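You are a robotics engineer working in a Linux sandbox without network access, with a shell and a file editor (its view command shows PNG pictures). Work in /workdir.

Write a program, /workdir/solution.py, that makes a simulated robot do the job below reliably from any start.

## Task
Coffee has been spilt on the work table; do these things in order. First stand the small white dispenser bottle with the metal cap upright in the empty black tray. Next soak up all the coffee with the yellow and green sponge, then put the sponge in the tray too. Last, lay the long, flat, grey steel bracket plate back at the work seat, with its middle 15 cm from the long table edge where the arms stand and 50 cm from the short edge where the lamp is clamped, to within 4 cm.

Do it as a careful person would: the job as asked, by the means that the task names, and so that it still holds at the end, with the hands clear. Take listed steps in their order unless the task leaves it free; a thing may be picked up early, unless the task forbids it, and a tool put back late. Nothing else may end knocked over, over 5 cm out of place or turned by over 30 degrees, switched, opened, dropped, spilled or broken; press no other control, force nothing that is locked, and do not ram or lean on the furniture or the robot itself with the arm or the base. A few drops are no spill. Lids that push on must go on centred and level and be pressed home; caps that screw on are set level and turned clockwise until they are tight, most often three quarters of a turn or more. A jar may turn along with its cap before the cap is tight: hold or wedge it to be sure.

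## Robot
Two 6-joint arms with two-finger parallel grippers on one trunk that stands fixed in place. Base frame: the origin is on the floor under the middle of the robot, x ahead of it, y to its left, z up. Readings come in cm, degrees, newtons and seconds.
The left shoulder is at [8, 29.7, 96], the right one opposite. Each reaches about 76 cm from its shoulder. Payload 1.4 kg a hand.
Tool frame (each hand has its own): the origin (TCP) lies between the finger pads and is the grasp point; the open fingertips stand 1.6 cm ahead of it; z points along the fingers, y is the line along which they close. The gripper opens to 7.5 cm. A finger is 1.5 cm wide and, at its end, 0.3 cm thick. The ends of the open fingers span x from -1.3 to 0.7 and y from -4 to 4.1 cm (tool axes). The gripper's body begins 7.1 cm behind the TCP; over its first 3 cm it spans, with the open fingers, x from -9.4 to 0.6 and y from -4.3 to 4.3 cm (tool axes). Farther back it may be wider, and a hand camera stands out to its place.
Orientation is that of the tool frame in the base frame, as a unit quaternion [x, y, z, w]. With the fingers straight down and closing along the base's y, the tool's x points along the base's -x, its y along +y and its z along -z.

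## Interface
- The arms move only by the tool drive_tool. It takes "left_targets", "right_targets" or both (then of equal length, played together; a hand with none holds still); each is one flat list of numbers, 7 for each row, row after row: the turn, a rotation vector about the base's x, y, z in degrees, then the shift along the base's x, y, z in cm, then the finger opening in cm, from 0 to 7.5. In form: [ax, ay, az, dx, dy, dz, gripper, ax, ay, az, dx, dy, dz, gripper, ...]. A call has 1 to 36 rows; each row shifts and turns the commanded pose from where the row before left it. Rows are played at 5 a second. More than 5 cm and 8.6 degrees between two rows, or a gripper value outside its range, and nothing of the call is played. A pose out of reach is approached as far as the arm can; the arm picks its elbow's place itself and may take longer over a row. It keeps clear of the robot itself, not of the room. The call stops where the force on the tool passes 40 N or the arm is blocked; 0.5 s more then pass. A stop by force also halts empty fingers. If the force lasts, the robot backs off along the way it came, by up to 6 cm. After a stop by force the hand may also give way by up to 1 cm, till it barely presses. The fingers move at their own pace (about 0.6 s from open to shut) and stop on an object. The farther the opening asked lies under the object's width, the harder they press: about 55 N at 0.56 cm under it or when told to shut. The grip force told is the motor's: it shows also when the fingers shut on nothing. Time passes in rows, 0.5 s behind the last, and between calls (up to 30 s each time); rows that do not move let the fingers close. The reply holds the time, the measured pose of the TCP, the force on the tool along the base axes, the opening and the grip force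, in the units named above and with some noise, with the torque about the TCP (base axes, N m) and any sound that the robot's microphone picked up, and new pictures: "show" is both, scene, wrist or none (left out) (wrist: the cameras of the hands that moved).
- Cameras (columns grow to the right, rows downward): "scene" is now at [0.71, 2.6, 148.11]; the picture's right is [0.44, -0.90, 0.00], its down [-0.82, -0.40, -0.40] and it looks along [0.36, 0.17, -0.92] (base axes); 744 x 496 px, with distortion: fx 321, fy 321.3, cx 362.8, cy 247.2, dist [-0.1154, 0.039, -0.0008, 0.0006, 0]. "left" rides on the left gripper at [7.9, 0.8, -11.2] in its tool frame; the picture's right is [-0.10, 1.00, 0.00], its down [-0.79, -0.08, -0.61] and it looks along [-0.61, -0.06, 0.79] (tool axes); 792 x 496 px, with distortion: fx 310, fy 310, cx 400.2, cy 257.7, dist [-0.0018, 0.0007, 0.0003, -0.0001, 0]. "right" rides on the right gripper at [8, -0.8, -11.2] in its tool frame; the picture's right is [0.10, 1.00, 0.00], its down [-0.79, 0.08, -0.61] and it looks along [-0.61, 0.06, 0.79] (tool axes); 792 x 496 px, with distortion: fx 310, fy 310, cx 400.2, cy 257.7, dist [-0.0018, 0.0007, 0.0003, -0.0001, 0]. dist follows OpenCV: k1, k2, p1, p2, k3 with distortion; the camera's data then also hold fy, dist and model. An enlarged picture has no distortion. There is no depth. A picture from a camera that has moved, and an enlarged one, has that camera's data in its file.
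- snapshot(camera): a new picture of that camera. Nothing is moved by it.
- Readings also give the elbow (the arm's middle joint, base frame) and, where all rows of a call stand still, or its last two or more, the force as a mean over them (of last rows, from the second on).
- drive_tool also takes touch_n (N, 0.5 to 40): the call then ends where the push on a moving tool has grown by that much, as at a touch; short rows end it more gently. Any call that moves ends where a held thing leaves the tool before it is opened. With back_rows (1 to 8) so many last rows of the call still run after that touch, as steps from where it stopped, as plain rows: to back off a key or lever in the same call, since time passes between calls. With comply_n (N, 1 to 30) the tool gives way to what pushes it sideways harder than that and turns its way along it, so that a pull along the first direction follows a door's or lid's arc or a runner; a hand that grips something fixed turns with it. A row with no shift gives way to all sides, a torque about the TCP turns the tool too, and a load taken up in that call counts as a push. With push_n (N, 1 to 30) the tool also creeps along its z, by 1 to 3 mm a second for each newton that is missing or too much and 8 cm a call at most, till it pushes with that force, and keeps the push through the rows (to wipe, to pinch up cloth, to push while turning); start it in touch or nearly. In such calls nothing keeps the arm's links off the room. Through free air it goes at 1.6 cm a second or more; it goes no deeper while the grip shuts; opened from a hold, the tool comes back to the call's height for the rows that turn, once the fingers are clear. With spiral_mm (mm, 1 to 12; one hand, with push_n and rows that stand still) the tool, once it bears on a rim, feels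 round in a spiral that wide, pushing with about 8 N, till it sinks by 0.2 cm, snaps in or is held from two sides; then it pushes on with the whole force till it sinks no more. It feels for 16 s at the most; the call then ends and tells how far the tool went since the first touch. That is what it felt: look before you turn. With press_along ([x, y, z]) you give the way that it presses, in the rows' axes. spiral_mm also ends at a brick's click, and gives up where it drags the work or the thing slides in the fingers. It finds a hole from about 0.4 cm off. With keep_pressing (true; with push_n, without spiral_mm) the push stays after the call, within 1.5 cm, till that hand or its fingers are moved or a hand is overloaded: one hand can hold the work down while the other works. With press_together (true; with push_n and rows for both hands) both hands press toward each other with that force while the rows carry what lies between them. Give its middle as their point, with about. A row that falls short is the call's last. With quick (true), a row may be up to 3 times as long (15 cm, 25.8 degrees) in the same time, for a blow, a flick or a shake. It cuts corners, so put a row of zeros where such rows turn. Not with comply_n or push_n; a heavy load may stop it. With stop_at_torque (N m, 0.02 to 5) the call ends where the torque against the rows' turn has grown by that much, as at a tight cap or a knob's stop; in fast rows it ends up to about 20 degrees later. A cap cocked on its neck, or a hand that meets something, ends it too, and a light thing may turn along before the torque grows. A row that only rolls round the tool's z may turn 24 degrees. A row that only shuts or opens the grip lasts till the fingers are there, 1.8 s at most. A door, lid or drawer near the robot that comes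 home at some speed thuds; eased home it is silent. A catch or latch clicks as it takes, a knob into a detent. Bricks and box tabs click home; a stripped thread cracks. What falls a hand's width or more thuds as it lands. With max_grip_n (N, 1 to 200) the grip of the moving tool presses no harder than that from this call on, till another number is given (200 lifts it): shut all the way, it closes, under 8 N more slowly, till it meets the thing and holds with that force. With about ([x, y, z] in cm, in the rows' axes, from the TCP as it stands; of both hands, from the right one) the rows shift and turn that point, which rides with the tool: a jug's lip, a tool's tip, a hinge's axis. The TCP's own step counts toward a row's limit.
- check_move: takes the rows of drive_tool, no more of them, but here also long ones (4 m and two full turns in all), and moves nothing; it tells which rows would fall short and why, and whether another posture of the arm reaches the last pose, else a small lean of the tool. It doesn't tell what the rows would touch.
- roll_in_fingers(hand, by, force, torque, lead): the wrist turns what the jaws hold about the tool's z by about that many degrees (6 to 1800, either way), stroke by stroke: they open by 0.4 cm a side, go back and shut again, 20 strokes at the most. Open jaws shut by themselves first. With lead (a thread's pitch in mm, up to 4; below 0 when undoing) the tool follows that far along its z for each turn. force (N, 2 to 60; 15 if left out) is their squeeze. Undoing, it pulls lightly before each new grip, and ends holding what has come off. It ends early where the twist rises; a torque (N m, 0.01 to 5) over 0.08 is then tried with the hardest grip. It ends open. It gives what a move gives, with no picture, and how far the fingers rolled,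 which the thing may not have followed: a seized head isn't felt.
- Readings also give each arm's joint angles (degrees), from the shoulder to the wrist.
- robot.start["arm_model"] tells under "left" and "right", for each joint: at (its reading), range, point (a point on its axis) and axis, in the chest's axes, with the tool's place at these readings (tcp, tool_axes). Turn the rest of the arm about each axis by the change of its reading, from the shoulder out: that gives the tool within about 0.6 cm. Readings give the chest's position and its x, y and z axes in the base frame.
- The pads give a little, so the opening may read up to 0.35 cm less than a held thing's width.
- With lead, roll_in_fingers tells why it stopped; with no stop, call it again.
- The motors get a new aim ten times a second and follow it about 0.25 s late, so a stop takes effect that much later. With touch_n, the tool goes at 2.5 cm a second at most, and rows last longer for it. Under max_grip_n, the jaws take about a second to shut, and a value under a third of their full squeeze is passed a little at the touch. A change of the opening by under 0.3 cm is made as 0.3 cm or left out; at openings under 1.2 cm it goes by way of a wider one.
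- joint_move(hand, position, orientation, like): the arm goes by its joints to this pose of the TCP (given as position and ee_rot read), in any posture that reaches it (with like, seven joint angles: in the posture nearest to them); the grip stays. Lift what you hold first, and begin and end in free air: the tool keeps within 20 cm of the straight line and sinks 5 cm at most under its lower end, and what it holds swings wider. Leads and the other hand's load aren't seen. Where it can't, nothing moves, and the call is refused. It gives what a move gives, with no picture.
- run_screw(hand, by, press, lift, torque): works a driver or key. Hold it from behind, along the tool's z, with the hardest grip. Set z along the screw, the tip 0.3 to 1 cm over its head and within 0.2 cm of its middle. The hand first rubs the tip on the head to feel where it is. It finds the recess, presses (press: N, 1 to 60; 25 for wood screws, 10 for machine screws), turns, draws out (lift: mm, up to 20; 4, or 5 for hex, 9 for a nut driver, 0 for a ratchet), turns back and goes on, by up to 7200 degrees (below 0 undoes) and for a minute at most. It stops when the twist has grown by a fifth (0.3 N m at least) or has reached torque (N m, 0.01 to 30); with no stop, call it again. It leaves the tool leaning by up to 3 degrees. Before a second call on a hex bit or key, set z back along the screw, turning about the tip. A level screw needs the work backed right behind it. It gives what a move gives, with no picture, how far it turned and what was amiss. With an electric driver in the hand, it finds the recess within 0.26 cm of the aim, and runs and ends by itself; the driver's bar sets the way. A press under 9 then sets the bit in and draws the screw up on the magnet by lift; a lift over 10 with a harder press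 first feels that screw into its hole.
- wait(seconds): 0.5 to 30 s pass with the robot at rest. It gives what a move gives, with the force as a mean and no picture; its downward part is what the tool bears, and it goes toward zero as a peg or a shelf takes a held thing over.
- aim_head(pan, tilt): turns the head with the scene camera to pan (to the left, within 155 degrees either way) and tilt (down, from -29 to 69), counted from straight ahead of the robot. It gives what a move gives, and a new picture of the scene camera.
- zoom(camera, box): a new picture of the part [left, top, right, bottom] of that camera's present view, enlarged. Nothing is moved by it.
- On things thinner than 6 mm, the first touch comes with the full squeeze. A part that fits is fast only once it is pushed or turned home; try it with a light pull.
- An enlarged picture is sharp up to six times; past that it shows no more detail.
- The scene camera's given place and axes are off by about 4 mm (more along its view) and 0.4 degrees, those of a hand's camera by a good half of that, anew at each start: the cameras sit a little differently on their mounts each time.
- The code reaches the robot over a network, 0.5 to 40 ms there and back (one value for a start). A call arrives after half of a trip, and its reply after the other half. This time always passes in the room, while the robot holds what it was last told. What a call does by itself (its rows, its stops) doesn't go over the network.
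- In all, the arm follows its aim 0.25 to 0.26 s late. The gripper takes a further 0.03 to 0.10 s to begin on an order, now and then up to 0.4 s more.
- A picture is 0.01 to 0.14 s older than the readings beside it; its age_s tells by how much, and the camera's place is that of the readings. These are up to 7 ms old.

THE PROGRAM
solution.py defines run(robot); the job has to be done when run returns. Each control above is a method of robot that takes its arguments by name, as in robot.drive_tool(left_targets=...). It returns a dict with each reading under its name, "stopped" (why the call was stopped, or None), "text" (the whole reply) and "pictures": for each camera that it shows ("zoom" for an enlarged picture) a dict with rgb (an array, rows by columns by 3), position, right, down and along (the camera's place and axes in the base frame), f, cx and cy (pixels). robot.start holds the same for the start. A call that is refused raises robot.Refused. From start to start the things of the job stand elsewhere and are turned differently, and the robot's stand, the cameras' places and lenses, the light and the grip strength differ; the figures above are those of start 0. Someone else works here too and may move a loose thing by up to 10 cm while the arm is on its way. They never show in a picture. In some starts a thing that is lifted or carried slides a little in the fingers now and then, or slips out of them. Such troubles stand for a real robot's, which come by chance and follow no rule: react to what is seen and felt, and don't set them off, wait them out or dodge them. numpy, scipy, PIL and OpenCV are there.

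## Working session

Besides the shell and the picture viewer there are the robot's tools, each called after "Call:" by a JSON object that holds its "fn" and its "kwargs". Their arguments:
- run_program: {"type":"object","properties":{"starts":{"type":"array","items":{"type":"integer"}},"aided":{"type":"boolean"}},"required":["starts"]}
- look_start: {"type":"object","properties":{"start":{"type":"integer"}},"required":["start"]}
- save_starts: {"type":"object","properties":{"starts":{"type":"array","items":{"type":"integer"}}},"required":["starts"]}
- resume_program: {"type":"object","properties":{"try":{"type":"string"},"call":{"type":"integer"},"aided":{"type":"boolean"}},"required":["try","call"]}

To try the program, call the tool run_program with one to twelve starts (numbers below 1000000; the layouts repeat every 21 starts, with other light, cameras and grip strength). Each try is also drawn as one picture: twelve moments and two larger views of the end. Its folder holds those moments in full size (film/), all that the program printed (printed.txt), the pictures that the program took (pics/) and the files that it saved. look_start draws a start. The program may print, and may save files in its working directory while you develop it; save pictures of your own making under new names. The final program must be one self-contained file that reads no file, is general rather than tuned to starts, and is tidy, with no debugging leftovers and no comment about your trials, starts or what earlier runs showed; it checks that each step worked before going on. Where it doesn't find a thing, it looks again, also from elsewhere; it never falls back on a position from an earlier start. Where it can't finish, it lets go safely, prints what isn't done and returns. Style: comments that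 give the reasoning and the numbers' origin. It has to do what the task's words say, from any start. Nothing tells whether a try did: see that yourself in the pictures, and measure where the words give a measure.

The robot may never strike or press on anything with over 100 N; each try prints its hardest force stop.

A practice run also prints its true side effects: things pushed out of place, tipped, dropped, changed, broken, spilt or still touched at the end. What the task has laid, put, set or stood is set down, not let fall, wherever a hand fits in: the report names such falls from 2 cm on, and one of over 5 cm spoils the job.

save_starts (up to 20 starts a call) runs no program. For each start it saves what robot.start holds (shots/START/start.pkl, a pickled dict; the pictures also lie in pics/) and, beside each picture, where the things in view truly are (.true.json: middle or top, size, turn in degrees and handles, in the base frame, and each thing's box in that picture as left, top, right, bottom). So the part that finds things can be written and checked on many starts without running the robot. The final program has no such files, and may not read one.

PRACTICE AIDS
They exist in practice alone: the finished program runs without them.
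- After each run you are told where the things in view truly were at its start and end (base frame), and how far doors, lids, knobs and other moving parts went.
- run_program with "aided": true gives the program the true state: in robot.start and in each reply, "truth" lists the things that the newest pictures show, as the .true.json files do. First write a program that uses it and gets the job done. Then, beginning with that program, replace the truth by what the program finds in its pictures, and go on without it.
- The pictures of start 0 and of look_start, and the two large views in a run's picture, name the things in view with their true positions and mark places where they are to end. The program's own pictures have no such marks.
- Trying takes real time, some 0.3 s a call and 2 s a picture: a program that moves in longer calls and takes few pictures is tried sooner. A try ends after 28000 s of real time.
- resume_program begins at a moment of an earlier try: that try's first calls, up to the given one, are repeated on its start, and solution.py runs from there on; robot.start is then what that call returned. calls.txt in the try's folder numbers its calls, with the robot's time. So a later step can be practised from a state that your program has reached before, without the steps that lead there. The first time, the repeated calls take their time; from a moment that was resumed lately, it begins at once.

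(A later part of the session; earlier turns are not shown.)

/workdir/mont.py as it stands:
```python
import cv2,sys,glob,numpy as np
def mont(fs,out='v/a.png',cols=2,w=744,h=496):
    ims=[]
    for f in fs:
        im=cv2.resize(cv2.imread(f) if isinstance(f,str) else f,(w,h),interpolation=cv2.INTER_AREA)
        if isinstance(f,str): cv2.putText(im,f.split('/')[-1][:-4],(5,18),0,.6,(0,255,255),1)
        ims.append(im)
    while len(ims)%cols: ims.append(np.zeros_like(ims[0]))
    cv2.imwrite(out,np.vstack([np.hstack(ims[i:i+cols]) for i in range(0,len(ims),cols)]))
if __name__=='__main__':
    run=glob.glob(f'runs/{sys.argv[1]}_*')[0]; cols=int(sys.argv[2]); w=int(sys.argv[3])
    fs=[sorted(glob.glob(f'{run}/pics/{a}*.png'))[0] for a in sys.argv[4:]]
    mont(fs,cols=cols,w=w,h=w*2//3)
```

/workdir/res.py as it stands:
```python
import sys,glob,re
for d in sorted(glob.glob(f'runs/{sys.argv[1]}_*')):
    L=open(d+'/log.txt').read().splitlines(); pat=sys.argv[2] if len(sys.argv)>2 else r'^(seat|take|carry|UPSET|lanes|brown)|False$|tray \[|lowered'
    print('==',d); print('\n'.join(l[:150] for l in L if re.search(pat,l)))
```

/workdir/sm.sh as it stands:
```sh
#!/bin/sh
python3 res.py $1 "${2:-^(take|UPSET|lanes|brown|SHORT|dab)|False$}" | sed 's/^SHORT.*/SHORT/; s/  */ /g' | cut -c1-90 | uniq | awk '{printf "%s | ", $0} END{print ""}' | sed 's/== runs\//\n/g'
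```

Call:
{"fn": "run_program", "kwargs": {"starts": [62,53,56,48,52,54]}}

```text
start 62: the program ran to its end; ended at 563 s after 544 calls; force stops 0; side effects: none; picture: runs/016_start62/film.png
truly, at the start (base frame, cm): alcohol dispenser middle [66.3, -8.3, 79.6], turned -18.0 degrees; parts tray top [61.1, 13.9, 75.4], turned 1.0 degrees; sponge middle [39.7, 33.5, 76.6]; steel bracket middle [35.3, -12.6, 75.1], turned 128.0 degrees; stained table front top [35.0, 17.0, 75.0], turned -90.0 degrees; pliers middle [39.9, 47.8, 75.8], turned -178.0 degrees; lamp switch middle [52.5, -23.6, 78.2], turned to 12.0 degrees (shut -12.0, open 12.0); black parts tray middle [61.1, 13.9, 76.1], turned 1.0 degrees; keyboard flat lead middle [41.7, 59.6, 77.7], turned to -0.1 degrees (shut -25.0, open 150.0); keyboard flat lead end middle [47.0, 61.4, 78.3], turned to -0.0 degrees (shut -25.0, open 150.0)
truly, at the end (base frame, cm): alcohol dispenser middle [55.9, 10.2, 80.0], turned 27.0 degrees; parts tray top [61.1, 13.9, 75.4], turned 1.0 degrees; sponge middle [64.0, 16.6, 77.0]; steel bracket middle [40.2, 20.0, 75.1], turned 142.0 degrees; stained table front top [35.0, 17.0, 75.0], turned -90.0 degrees; keyboard flat lead middle [41.7, 59.6, 77.7], turned to -0.1 degrees (shut -25.0, open 150.0); keyboard flat lead end middle [47.0, 61.4, 78.3], turned to -0.0 degrees (shut -25.0, open 150.0); big flat screwdriver middle [41.3, 76.0, 77.0], turned 65.0 degrees; pliers middle [39.9, 47.8, 75.8], turned -178.0 degrees; laptop top case middle [42.1, 74.0, 75.6], turned -90.0 degrees; new laptop keyboard middle [45.2, 74.3, 75.6], turned -90.0 degrees; silicone repair mat middle [50.7, 73.3, 75.4], turned -90.0 degrees; steel pry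 tool middle [55.4, 70.6, 75.4], turned -92.0 degrees; tweezers arm middle [62.1, 65.4, 76.1], turned to -0.0 degrees (shut 0.0, open 3.0); plastic chip middle [59.5, 71.6, 75.3], turned -82.0 degrees; steel tweezers middle [62.0, 64.9, 75.6], turned -94.0 degrees
truly, parts that move: lamp switch turns from -12 (shut) to 12 (open) degrees: 12 at the start, 12 to 12 on the way, 12 at the end; keyboard flat lead turns from -25 (shut) to 150 (open) degrees: -0.1 at the start, -0.1 to -0.1 on the way, -0.1 at the end; keyboard flat lead end turns from -25 (shut) to 150 (open) degrees: -0 at the start, -0 to -0 on the way, -0 at the end; tweezers arm turns from 0 (shut) to 3 (open) degrees: -0 at the start, -0 to -0 on the way, -0 at the end
Beginning the step again: the right hand did not get to its goal
Beginning the step again: the right hand did not get to its goal
Beginning the step again: the bottle is no longer where it was
Beginning the step again: the bottle is no longer where it was
Beginning the step again: the right hand did not get to its goal
Beginning the step again: the right hand did not get to its goal
The job is done.

start 53: the program ran to its end; ended at 466 s after 442 calls; force stops 0; side effects: none; picture: runs/016_start53/film.png
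truly, at the start (base frame, cm): alcohol dispenser middle [62.9, -16.0, 79.6], turned -73.0 degrees; parts tray top [57.8, 12.1, 75.4], turned 76.0 degrees; sponge middle [62.0, 34.2, 76.6]; steel bracket middle [47.6, -7.9, 75.1], turned -74.0 degrees; stained table front top [35.0, 12.0, 75.0], turned -90.0 degrees; pliers middle [39.9, 42.8, 75.8], turned -178.0 degrees; black parts tray middle [57.8, 12.1, 76.1], turned 76.0 degrees; lamp switch middle [52.5, -28.5, 78.2], turned to 12.0 degrees (shut -12.0, open 12.0); keyboard flat lead middle [41.7, 54.7, 77.7], turned to -0.1 degrees (shut -25.0, open 150.0); keyboard flat lead end middle [47.0, 56.5, 78.3], turned to -0.0 degrees (shut -25.0, open 150.0)
truly, at the end (base frame, cm): alcohol dispenser middle [54.4, 6.4, 80.0], turned -100.0 degrees; parts tray top [57.7, 12.1, 75.4], turned 76.0 degrees; sponge middle [57.8, 17.2, 77.0]; steel bracket middle [41.2, 16.0, 75.1], turned -49.0 degrees; stained table front top [35.0, 12.0, 75.0], turned -90.0 degrees; keyboard flat lead middle [41.7, 54.7, 77.7], turned to -0.1 degrees (shut -25.0, open 150.0); big flat screwdriver middle [41.3, 71.0, 77.0], turned 65.0 degrees; keyboard flat lead end middle [47.0, 56.5, 78.3], turned to -0.0 degrees (shut -25.0, open 150.0); laptop top case middle [42.1, 69.0, 75.6], turned -90.0 degrees; new laptop keyboard middle [45.2, 69.3, 75.6], turned -90.0 degrees; pliers middle [39.9, 42.8, 75.8], turned -178.0 degrees; silicone repair mat middle [50.7, 68.3, 75.4], turned -90.0 degrees; steel pry tool middle [55.4, 65.6, 75.4], turned -92.0 degrees; black plastic strip middle [57.2, 71.9, 75.7], turned -106.0 degrees; plastic chip middle [59.4, 66.6, 75.3], turned -82.0 degrees; tweezers arm middle [62.0, 60.4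, 76.1], turned to -0.0 degrees (shut 0.0, open 3.0)
truly, parts that move: lamp switch turns from -12 (shut) to 12 (open) degrees: 12 at the start, 12 to 12 on the way, 12 at the end; keyboard flat lead turns from -25 (shut) to 150 (open) degrees: -0.1 at the start, -0.1 to -0.1 on the way, -0.1 at the end; keyboard flat lead end turns from -25 (shut) to 150 (open) degrees: -0 at the start, -0 to -0 on the way, -0 at the end; tweezers arm turns from 0 (shut) to 3 (open) degrees: -0 at the start, -0 to -0 on the way, -0 at the end
The job is done.

start 56: the program ran to its end; ended at 355 s after 332 calls; force stops 0; side effects: none; picture: runs/016_start56/film.png
truly, at the start (base frame, cm): alcohol dispenser middle [61.6, -21.3, 79.6], turned -95.0 degrees; parts tray top [61.8, 14.4, 75.4], turned -84.0 degrees; sponge middle [55.1, 38.1, 76.6]; steel bracket middle [29.7, -23.3, 75.1], turned 115.0 degrees; stained table front top [30.0, 12.0, 75.0], turned -90.0 degrees; lamp switch middle [47.5, -28.5, 78.2], turned to 12.0 degrees (shut -12.0, open 12.0); pliers middle [34.9, 42.8, 75.8], turned -178.0 degrees; black parts tray middle [61.8, 14.4, 76.1], turned -84.0 degrees; keyboard flat lead middle [36.7, 54.7, 77.7], turned to -0.1 degrees (shut -25.0, open 150.0); keyboard flat lead end middle [42.0, 56.5, 78.3], turned to -0.0 degrees (shut -25.0, open 150.0)
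truly, at the end (base frame, cm): alcohol dispenser middle [59.2, 9.0, 80.0], turned -91.0 degrees; parts tray top [61.8, 14.4, 75.4], turned -84.0 degrees; sponge middle [61.9, 18.9, 77.0]; steel bracket middle [35.3, 15.8, 75.1], turned 26.0 degrees; stained table front top [30.0, 12.0, 75.0], turned -90.0 degrees; keyboard flat lead middle [36.7, 54.7, 77.7], turned to -0.1 degrees (shut -25.0, open 150.0); keyboard flat lead end middle [42.0, 56.5, 78.3], turned to -0.0 degrees (shut -25.0, open 150.0); big flat screwdriver middle [36.3, 71.0, 77.0], turned 65.0 degrees; laptop top case middle [37.1, 69.0, 75.6], turned -90.0 degrees; new laptop keyboard middle [40.2, 69.3, 75.6], turned -90.0 degrees; pliers middle [34.9, 42.8, 75.8], turned -178.0 degrees; silicone repair mat middle [45.7, 68.3, 75.4], turned -90.0 degrees; steel pry tool middle [50.4, 65.6, 75.4], turned -92.0 degrees; black plastic strip middle [52.2, 71.9, 75.7], turned -106.0 degrees; plastic chip middle [54.4, 66.6, 75.3], turned -82.0 degrees; tweezers arm middle [57.0, 60.4, 76.1], turned to -0.0 degrees (shut 0.0, open 3.0)
truly, parts that move: lamp switch turns from -12 (shut) to 12 (open) degrees: 12 at the start, 12 to 12 on the way, 12 at the end; keyboard flat lead turns from -25 (shut) to 150 (open) degrees: -0.1 at the start, -0.1 to -0.1 on the way, -0.1 at the end; keyboard flat lead end turns from -25 (shut) to 150 (open) degrees: -0 at the start, -0 to -0 on the way, -0 at the end; tweezers arm turns from 0 (shut) to 3 (open) degrees: -0 at the start, -0 to -0 on the way, -0 at the end
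The job is done.

start 48: the program ran to its end; ended at 423 s after 359 calls; force stops 0; side effects: none; picture: runs/016_start48/film.png
truly, at the start (base frame, cm): alcohol dispenser middle [40.4, -23.2, 79.6], turned -179.0 degrees; parts tray top [58.2, -8.3, 75.4], turned 88.0 degrees; sponge middle [60.4, 19.9, 76.6]; steel bracket middle [36.6, -11.4, 75.1], turned -145.0 degrees; stained table front top [30.0, 7.0, 75.0], turned -90.0 degrees; lamp switch middle [47.5, -33.6, 78.2], turned to 12.0 degrees (shut -12.0, open 12.0); pliers middle [34.9, 37.8, 75.8], turned -178.0 degrees; keyboard flat lead middle [36.7, 49.6, 77.7], turned to -0.1 degrees (shut -25.0, open 150.0); black parts tray middle [58.2, -8.3, 76.1], turned 88.0 degrees
truly, at the end (base frame, cm): alcohol dispenser middle [58.9, -14.0, 80.0], turned 177.0 degrees; parts tray top [58.2, -8.3, 75.4], turned 88.0 degrees; sponge middle [39.1, 3.4, 76.6]; steel bracket middle [36.6, -11.4, 75.1], turned -145.0 degrees; stained table front top [30.0, 7.0, 75.0], turned -90.0 degrees; big flat screwdriver middle [36.3, 66.0, 77.0], turned 65.0 degrees; laptop top case middle [37.1, 64.0, 75.6], turned -90.0 degrees; new laptop keyboard middle [40.2, 64.3, 75.6], turned -90.0 degrees; keyboard flat lead middle [36.7, 49.6, 77.7], turned to -0.1 degrees (shut -25.0, open 150.0); keyboard flat lead end middle [42.0, 51.4, 78.3], turned to -0.0 degrees (shut -25.0, open 150.0); silicone repair mat middle [45.7, 63.3, 75.4], turned -90.0 degrees; steel pry tool middle [50.4, 60.6, 75.4], turned -92.0 degrees; black plastic strip middle [52.2, 66.8, 75.7], turned -106.0 degrees; pliers middle [34.9, 37.8, 75.8], turned -178.0 degrees; tweezers arm middle [57.0, 55.4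, 76.1], turned to -0.0 degrees (shut 0.0, open 3.0); steel tweezers middle [57.0, 54.9, 75.6], turned -94.0 degrees
truly, parts that move: lamp switch turns from -12 (shut) to 12 (open) degrees: 12 at the start, 12 to 12 on the way, 12 at the end; keyboard flat lead turns from -25 (shut) to 150 (open) degrees: -0.1 at the start, -0.1 to -0.1 on the way, -0.1 at the end; keyboard flat lead end turns from -25 (shut) to 150 (open) degrees: -0 at the start, -0 to -0 on the way, -0 at the end; tweezers arm turns from 0 (shut) to 3 (open) degrees: -0 at the start, -0 to -0 on the way, -0 at the end
Beginning the step again: the sponge is no longer where it was
Beginning the step again: the sponge is no longer where it was
Beginning the step again: the sponge is no longer where it was
Beginning the step again: the sponge is no longer where it was
Beginning the step again: the sponge is no longer where it was
Beginning the step again: the sponge is no longer where it was
Beginning the step again: the sponge is no longer where it was
Stopped: it went wrong too often. Not done: putting the sponge in the tray; laying the bracket at the work seat; checking that all has stayed in place.

start 52: the program ran to its end; ended at 465 s after 440 calls; force stops 0; side effects: none; picture: runs/016_start52/film.png
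truly, at the start (base frame, cm): alcohol dispenser middle [49.3, -22.3, 79.6], turned -166.0 degrees; parts tray top [52.1, 12.0, 75.4], turned -106.0 degrees; sponge middle [48.4, 32.9, 76.6]; steel bracket middle [35.4, -15.2, 75.1], turned -137.0 degrees; stained table front top [30.0, 12.0, 75.0], turned -90.0 degrees; black parts tray middle [52.1, 12.0, 76.1], turned -106.0 degrees; pliers middle [34.9, 42.8, 75.8], turned -178.0 degrees; lamp switch middle [47.5, -28.6, 78.2], turned to 12.0 degrees (shut -12.0, open 12.0); keyboard flat lead middle [36.7, 54.6, 77.7], turned to -0.1 degrees (shut -25.0, open 150.0); insulating tape middle [70.0, 23.9, 75.9], turned -90.0 degrees; keyboard flat lead end middle [42.0, 56.4, 78.3], turned to -0.0 degrees (shut -25.0, open 150.0); torch middle [72.0, 11.9, 77.2], turned -90.0 degrees; small screwdriver middle [61.1, 55.5, 76.7], turned 84.0 degrees; tweezers arm middle [57.0, 60.4, 76.1], turned to -0.0 degrees (shut 0.0, open 3.0); steel tweezers middle [57.0, 59.9, 75.6], turned -94.0 degrees
truly, at the end (base frame, cm): alcohol dispenser middle [49.4, 5.1, 80.0], turned -107.0 degrees; parts tray top [52.1, 12.0, 75.4], turned -106.0 degrees; sponge middle [53.0, 16.5, 77.0]; steel bracket middle [35.3, 15.3, 75.1], turned 179.0 degrees; stained table front top [30.0, 12.0, 75.0], turned -90.0 degrees; keyboard flat lead middle [36.7, 54.6, 77.7], turned to -0.1 degrees (shut -25.0, open 150.0); keyboard flat lead end middle [42.0, 56.4, 78.3], turned to -0.0 degrees (shut -25.0, open 150.0); big flat screwdriver middle [36.3, 71.0, 77.0], turned 65.0 degrees; laptop top case middle [37.1, 69.0, 75.6], turned -90.0 degrees; new laptop keyboard middle [40.2, 69.3, 75.6], turned -90.0 degrees; silicone repair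 mat middle [45.7, 68.3, 75.4], turned -90.0 degrees; pliers middle [34.9, 42.8, 75.8], turned -178.0 degrees; steel pry tool middle [50.4, 65.6, 75.4], turned -92.0 degrees; black plastic strip middle [52.2, 71.8, 75.7], turned -106.0 degrees; plastic chip middle [54.5, 66.6, 75.3], turned -82.0 degrees; tweezers arm middle [57.0, 60.4, 76.1], turned to -0.0 degrees (shut 0.0, open 3.0)
truly, parts that move: lamp switch turns from -12 (shut) to 12 (open) degrees: 12 at the start, 12 to 12 on the way, 12 at the end; keyboard flat lead turns from -25 (shut) to 150 (open) degrees: -0.1 at the start, -0.1 to -0.1 on the way, -0.1 at the end; keyboard flat lead end turns from -25 (shut) to 150 (open) degrees: -0 at the start, -0 to -0 on the way, -0 at the end; tweezers arm turns from 0 (shut) to 3 (open) degrees: -0 at the start, -0 to -0 on the way, -0 at the end
Beginning the step again: the bottle is no longer where it was
The job is done.

start 54: the program ran to its end; ended at 350 s after 316 calls; force stops 0; side effects: none; picture: runs/016_start54/film.png
truly, at the start (base frame, cm): alcohol dispenser middle [56.9, -20.5, 79.6], turned -22.0 degrees; parts tray top [56.9, 4.2, 75.4], turned 88.0 degrees; sponge middle [43.2, 32.1, 76.6]; steel bracket middle [26.0, -12.4, 75.1], turned -95.0 degrees; stained table front top [30.0, 12.0, 75.0], turned -90.0 degrees; pliers middle [34.9, 42.8, 75.8], turned -178.0 degrees; black parts tray middle [56.9, 4.2, 76.1], turned 88.0 degrees; lamp switch middle [47.5, -28.6, 78.2], turned to 12.0 degrees (shut -12.0, open 12.0); keyboard flat lead end middle [42.0, 56.4, 78.3], turned to -0.0 degrees (shut -25.0, open 150.0); insulating tape middle [73.8, 17.0, 75.9], turned -90.0 degrees; small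 screwdriver middle [61.1, 55.5, 76.7], turned 84.0 degrees; torch middle [75.8, 5.0, 77.2], turned -90.0 degrees
truly, at the end (base frame, cm): alcohol dispenser middle [54.6, -3.6, 80.0], turned 3.0 degrees; parts tray top [56.9, 4.2, 75.4], turned 88.0 degrees; sponge middle [58.1, 7.1, 77.0]; steel bracket middle [36.1, 15.6, 75.1], turned -94.0 degrees; stained table front top [30.0, 12.0, 75.0], turned -90.0 degrees; keyboard flat lead middle [36.7, 54.6, 77.7], turned to -0.1 degrees (shut -25.0, open 150.0); keyboard flat lead end middle [42.0, 56.4, 78.3], turned to -0.0 degrees (shut -25.0, open 150.0); big flat screwdriver middle [36.3, 71.0, 77.0], turned 65.0 degrees; laptop top case middle [37.1, 69.0, 75.6], turned -90.0 degrees; new laptop keyboard middle [40.2, 69.3, 75.6], turned -90.0 degrees; pliers middle [34.9, 42.8, 75.8], turned -178.0 degrees; silicone repair mat middle [45.7, 68.3, 75.4], turned -90.0 degrees; steel pry tool middle [50.4, 65.6, 75.4], turned -92.0 degrees; black plastic strip middle [52.2, 71.8, 75.7], turned -106.0 degrees; tweezers arm middle [57.0, 60.4, 76.1], turned to -0.0 degrees (shut 0.0, open 3.0); steel tweezers middle [57.0, 59.9, 75.6], turned -94.0 degrees
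truly, parts that move: lamp switch turns from -12 (shut) to 12 (open) degrees: 12 at the start, 12 to 12 on the way, 12 at the end; keyboard flat lead end turns from -25 (shut) to 150 (open) degrees: -0 at the start, -0 to -0 on the way, -0 at the end; tweezers arm turns from 0 (shut) to 3 (open) degrees: -0 at the start, -0 to -0 on the way, -0 at the end; keyboard flat lead turns from -25 (shut) to 150 (open) degrees: -0.1 at the start, -0.1 to -0.1 on the way, -0.1 at the end
Beginning the step again: the bottle is no longer where it was
The job is done.
```

```bash
cd /workdir && ./sm.sh 016 '^(seat|take|UPSET|lanes|brown|SHORT|dab|carry bra)|False$'; for d in runs/016_*; do grep "found bracket" $d/log.txt | tail -1; done; grep -A12 "take sponge" runs/016_start48/log.txt | tail -28 | cut -c1-110
```

```text
016_start48 | seat [35.8 10. ] | take bottle right 35 | take sponge left 40 | lanes 27 1.0 -105 | brown 0 [] | take sponge right 30 | UPSET the sponge is no longer where it was | take sponge right 30 | UPSET the sponge is no longer where it was | take sponge right 30 | UPSET the sponge is no longer where it was | take sponge right 30 | UPSET the sponge is no longer where it was | take sponge right 30 | UPSET the sponge is no longer where it was | take sponge right 30 | UPSET the sponge is no longer where it was | take sponge right 30 |  sight None False | UPSET the sponge is no longer where it was | 
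016_start52 | seat [35. 14.9] | take bottle right 30 |  sight None False | UPSET the bottle is no longer where it was | take bottle right 25 | take sponge left 10 | lanes 23 1.0 -105 | brown 0 [] | take bracket left 20 | carry bracket [35. 14.9 75. ] -90 | 
016_start53 | seat [40.1 15.4] | take bottle right 45 | take sponge left 40 | lanes 24 1.0 -135 | brown 0 [] | take bracket right 30 |  sight None False | carry bracket [40.1 15.4 75. ] 40 |  sight None False | 
016_start54 | seat [35.6 15. ] | take bottle right 30 |  sight None False | UPSET the bottle is no longer where it was | take bottle right 30 |  sight None False | take sponge left 30 | lanes 27 1.0 75 | brown 0 [] | take bracket left 0 | carry bracket [35.6 15. 75. ] 0 | 
016_start56 | seat [35. 15.7] | take bottle right 50 | take sponge left 30 | lanes 27 1.0 -105 | brown 0 [] | take bracket right 0 | carry bracket [35. 15.7 75. ] 120 | 
016_start62 | seat [39.4 20.6] | take bottle right 50 | SHORT | UPSET the right hand did not get to its goal | take bottle right 50 | SHORT | UPSET the right hand did not get to its goal | take bottle right 50 | SHORT |  sight -0.04 False | UPSET the bottle is no longer where it was | take bottle right 50 | SHORT |  sight -0.03 False | UPSET the bottle is no longer where it was | take bottle right 50 | SHORT | UPSET the right hand did not get to its goal | take bottle right 50 | SHORT | UPSET the right hand did not get to its goal | take bottle right 50 | SHORT | take sponge left 30 | lanes 27 1.0 90 | brown 0 [] | take bracket right 30 | carry bracket [39.4 20.6 75. ] -130 | 
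found bracket [ 36.7 -11.5  75.6] -53
found bracket [34.1 14.8 75.5] -89
found bracket [41.5 16.2 75.4] 42
found bracket [36.2 15.1 74.8] -3
found bracket [35.1 15.9 74.8] 117
found bracket [40.  19.9 74.5] -127
--
take sponge right 30
    . r 21 [39.7 -1.4 85.2] [-0.3 -0.3 -0.9  0.1 -0.1 -0.1] 7.48 [-4.7, -3.9, 0.7]
    . r 1 [39.6 -1.4 85.1] [-0.2 -0.2 -0.9  0.1 -0.1 -0.1] 7.48 [-4.5, -2.1, 0.4]
  fit sponge right 0.95
  sight -0.27 [ 1.  -0.6  2.1 -0.1  0.6  0.3]
  off 9.0 0.21
    . r 3 [39.3 -0.  83.5] [-0.9  0.3 -0.9 -0.1 -0.3 -0.2] 7.48 [-1.9, -2.5, 0.5]
    . r 1 [39.4  0.5 83.7] [ 0.3 -0.1  0.2 -0.   0.2  0. ] 7.48 [-0.8, -0.7, 0.1]
  fit sponge right 0.86
  sight -0.28 [-0.1 -0.3 -0.1  0.  -0.   0. ]
  off 6.9 -0.04
    . r 3 [39.4  2.2 81.3] [ 1.  -0.1  0.6  0.1  0.3  0.2] 7.48 [3.2, 0.8, 0.0]
    . r 1 [39.4  2.  81.2] [ 0.1 -0.3  0.1  0.1  0.1  0.1] 7.48 [1.8, 1.3, 0.4]
--
take sponge right 30
    . r 21 [39.7 -1.3 85.2] [-0.3 -0.4 -0.5  0.1 -0.1 -0.1] 7.48 [-4.1, -2.1, 0.0]
    . r 1 [39.7 -1.3 85.1] [-0.4 -0.3 -0.4  0.1 -0.1 -0.1] 7.48 [-2.8, -2.3, 0.7]
  fit sponge right 0.95
  sight -0.28 [ 1.  -0.8  2.2 -0.1  0.6  0.4]
  off 9.0 0.28
    . r 3 [39.7  0.3 83.8] [-0.2 -0.6 -0.6  0.3 -0.   0.1] 7.48 [2.7, 0.5, 1.1]
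  fit sponge right 0.87
  sight -0.27 [-0.4 -0.3 -0.1  0.   0.  -0. ]
  off 6.9 0.35
    . r 4 [39.2  1.9 81. ] [ 0.1 -0.   0.1 -0.   0.  -0.1] 7.48 [1.6, 0.7, -0.2]
  fit sponge right 0.76
  sight -0.28 [-6.7 -2.1 -2.   0.3 -0.4 -0.4]
```

```bash
cd /workdir && grep -B6 "UPSET the sponge" runs/016_start48/log.txt | grep "fit\|sight\|UPSET" | head -16| cut -c1-80; grep -m1 -B4 -A3 SHORT runs/016_start62/log.txt | cut -c1-330; grep -h "^edge 0" runs/016*/log.txt; ls runs/016_start48/pics | grep png | tail -12 | tr '\n' ' '; python3 - <<'E'
import glob
from mont import mont
fs=sorted(glob.glob('runs/016_start48/pics/*.png'))
mont(fs[-4:]+fs[-11:-9],cols=3,w=450,h=300)
E
```

```text
  fit sponge right 0.76
  sight -0.26 [-7.4 -2.1 -2.3  0.3 -0.6 -0.4]
UPSET the sponge is no longer where it was
  fit sponge right 0.74
  sight -0.3 [-7.3 -2.5 -2.3  0.3 -0.4 -0.4]
UPSET the sponge is no longer where it was
  fit sponge right 0.79
  sight -0.26 [-7.6 -2.1 -1.9  0.2 -0.5 -0.5]
UPSET the sponge is no longer where it was
  sight -0.28 [-0.1 -0.  -0.   0.   0.  -0. ]
  fit sponge right 0.76
  sight -0.3 [-7.5 -1.9 -1.7  0.2 -0.5 -0.4]
UPSET the sponge is no longer where it was
  fit sponge right 0.76
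  sight -0.28 [-2.1 -0.9 -1.2  0.  -0.1 -0.1]
  fit sponge right 0.65
  fit bottle right 0.69
  sight -0.07 [ 0.1  4.6 -4.3  0.3 -0.2 -0.5]
  off 5.8 -0.23
    . r 3 [63.8 -6.9 84.7] [-0.1  0.1  0.1  0.1 -0.   0.2] 7.49 [-8.5, -3.2, 0.9]
SHORT out of reach, approached as far as the arm can: row 1 (row 1: the arm is stretched; short by 0.6 cm and 1.0 degrees)
    . r 1 [63.2 -7.1 82.9] [-1.1  2.2 -0.  -0.4 -0.3 -1.6] 7.49 [7.3, 3.7, 0.0]
    . r 3 [63.8 -6.8 84.7] [ 0.6 -0.3 -0.2  0.1  0.   0.2] 7.49 [-9.1, -4.6, -0.5]
    . r 1 [63.9 -6.6 85.3] [ 0.8 -0.8 -0.1  0.2  0.2  0.8] 7.49 [-10.1, -4.9, -0.4]
edge 0 [[20.2, 54.0], [21.5, 91.8]] 0.6
edge 0 [[19.5, 54.0], [20.5, 91.8]] 0.6
edge 0 [[24.8, 54.0], [25.4, 91.8]] 0.6
edge 0 [[20.1, 54.0], [21.1, 91.8]] 0.6
edge 0 [[19.4, 54.0], [20.7, 91.8]] 0.6
edge 0 [[24.0, 54.0], [24.7, 91.8]] 0.6
369_zoom.png 371_zoom.png 372_zoom.png 373_zoom.png 374_zoom.png 377_zoom.png 380_zoom.png 382_zoom.png 384_zoom.png 388_zoom.png 392_zoom.png 395_zoom.png 
```

View /workdir/v/a.png

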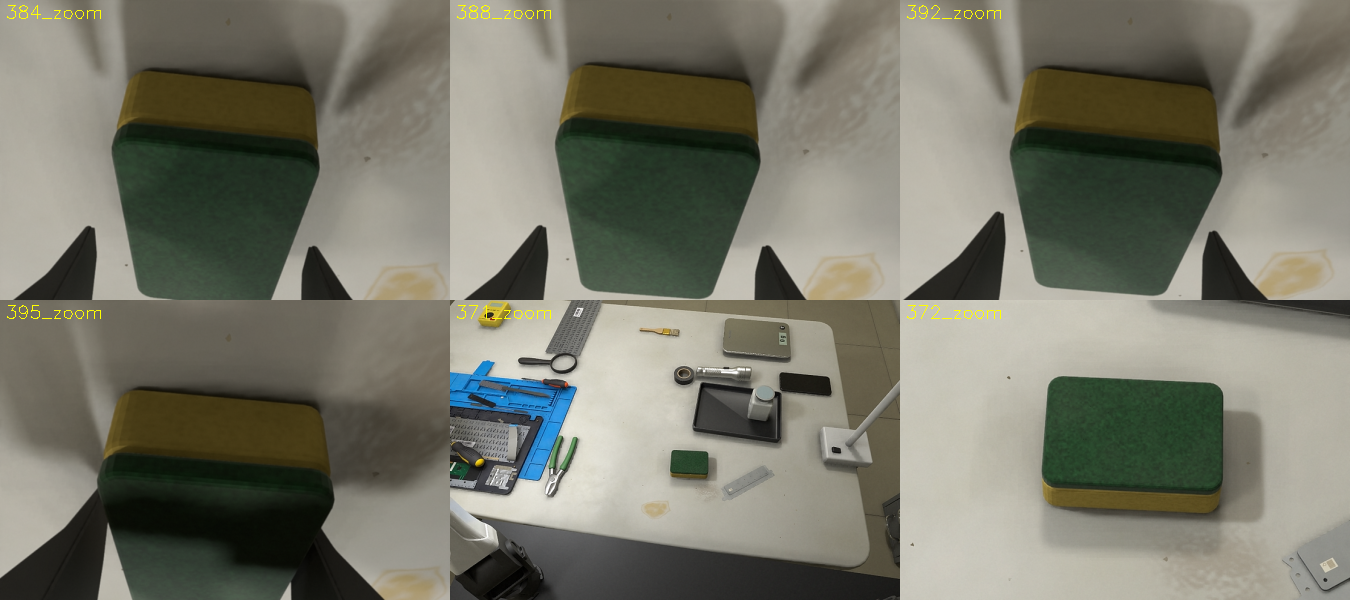

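```bash
cd /workdir && wc -l src/*.py && cat build.sh
```

```text
  132 src/p1_head.py
  397 src/p2_vision.py
  233 src/p3_arm.py
  214 src/p4_plan.py
  391 src/p5_task.py
 1367 total
#!/bin/sh
cd /workdir; cat src/p1_head.py src/p2_vision.py src/p3_arm.py src/p4_plan.py src/p5_task.py > solution.py
[ -n "$1" ] && cat "$@" >> solution.py
python3 -c "import ast;ast.parse(open('solution.py').read())"; wc -l solution.py
```

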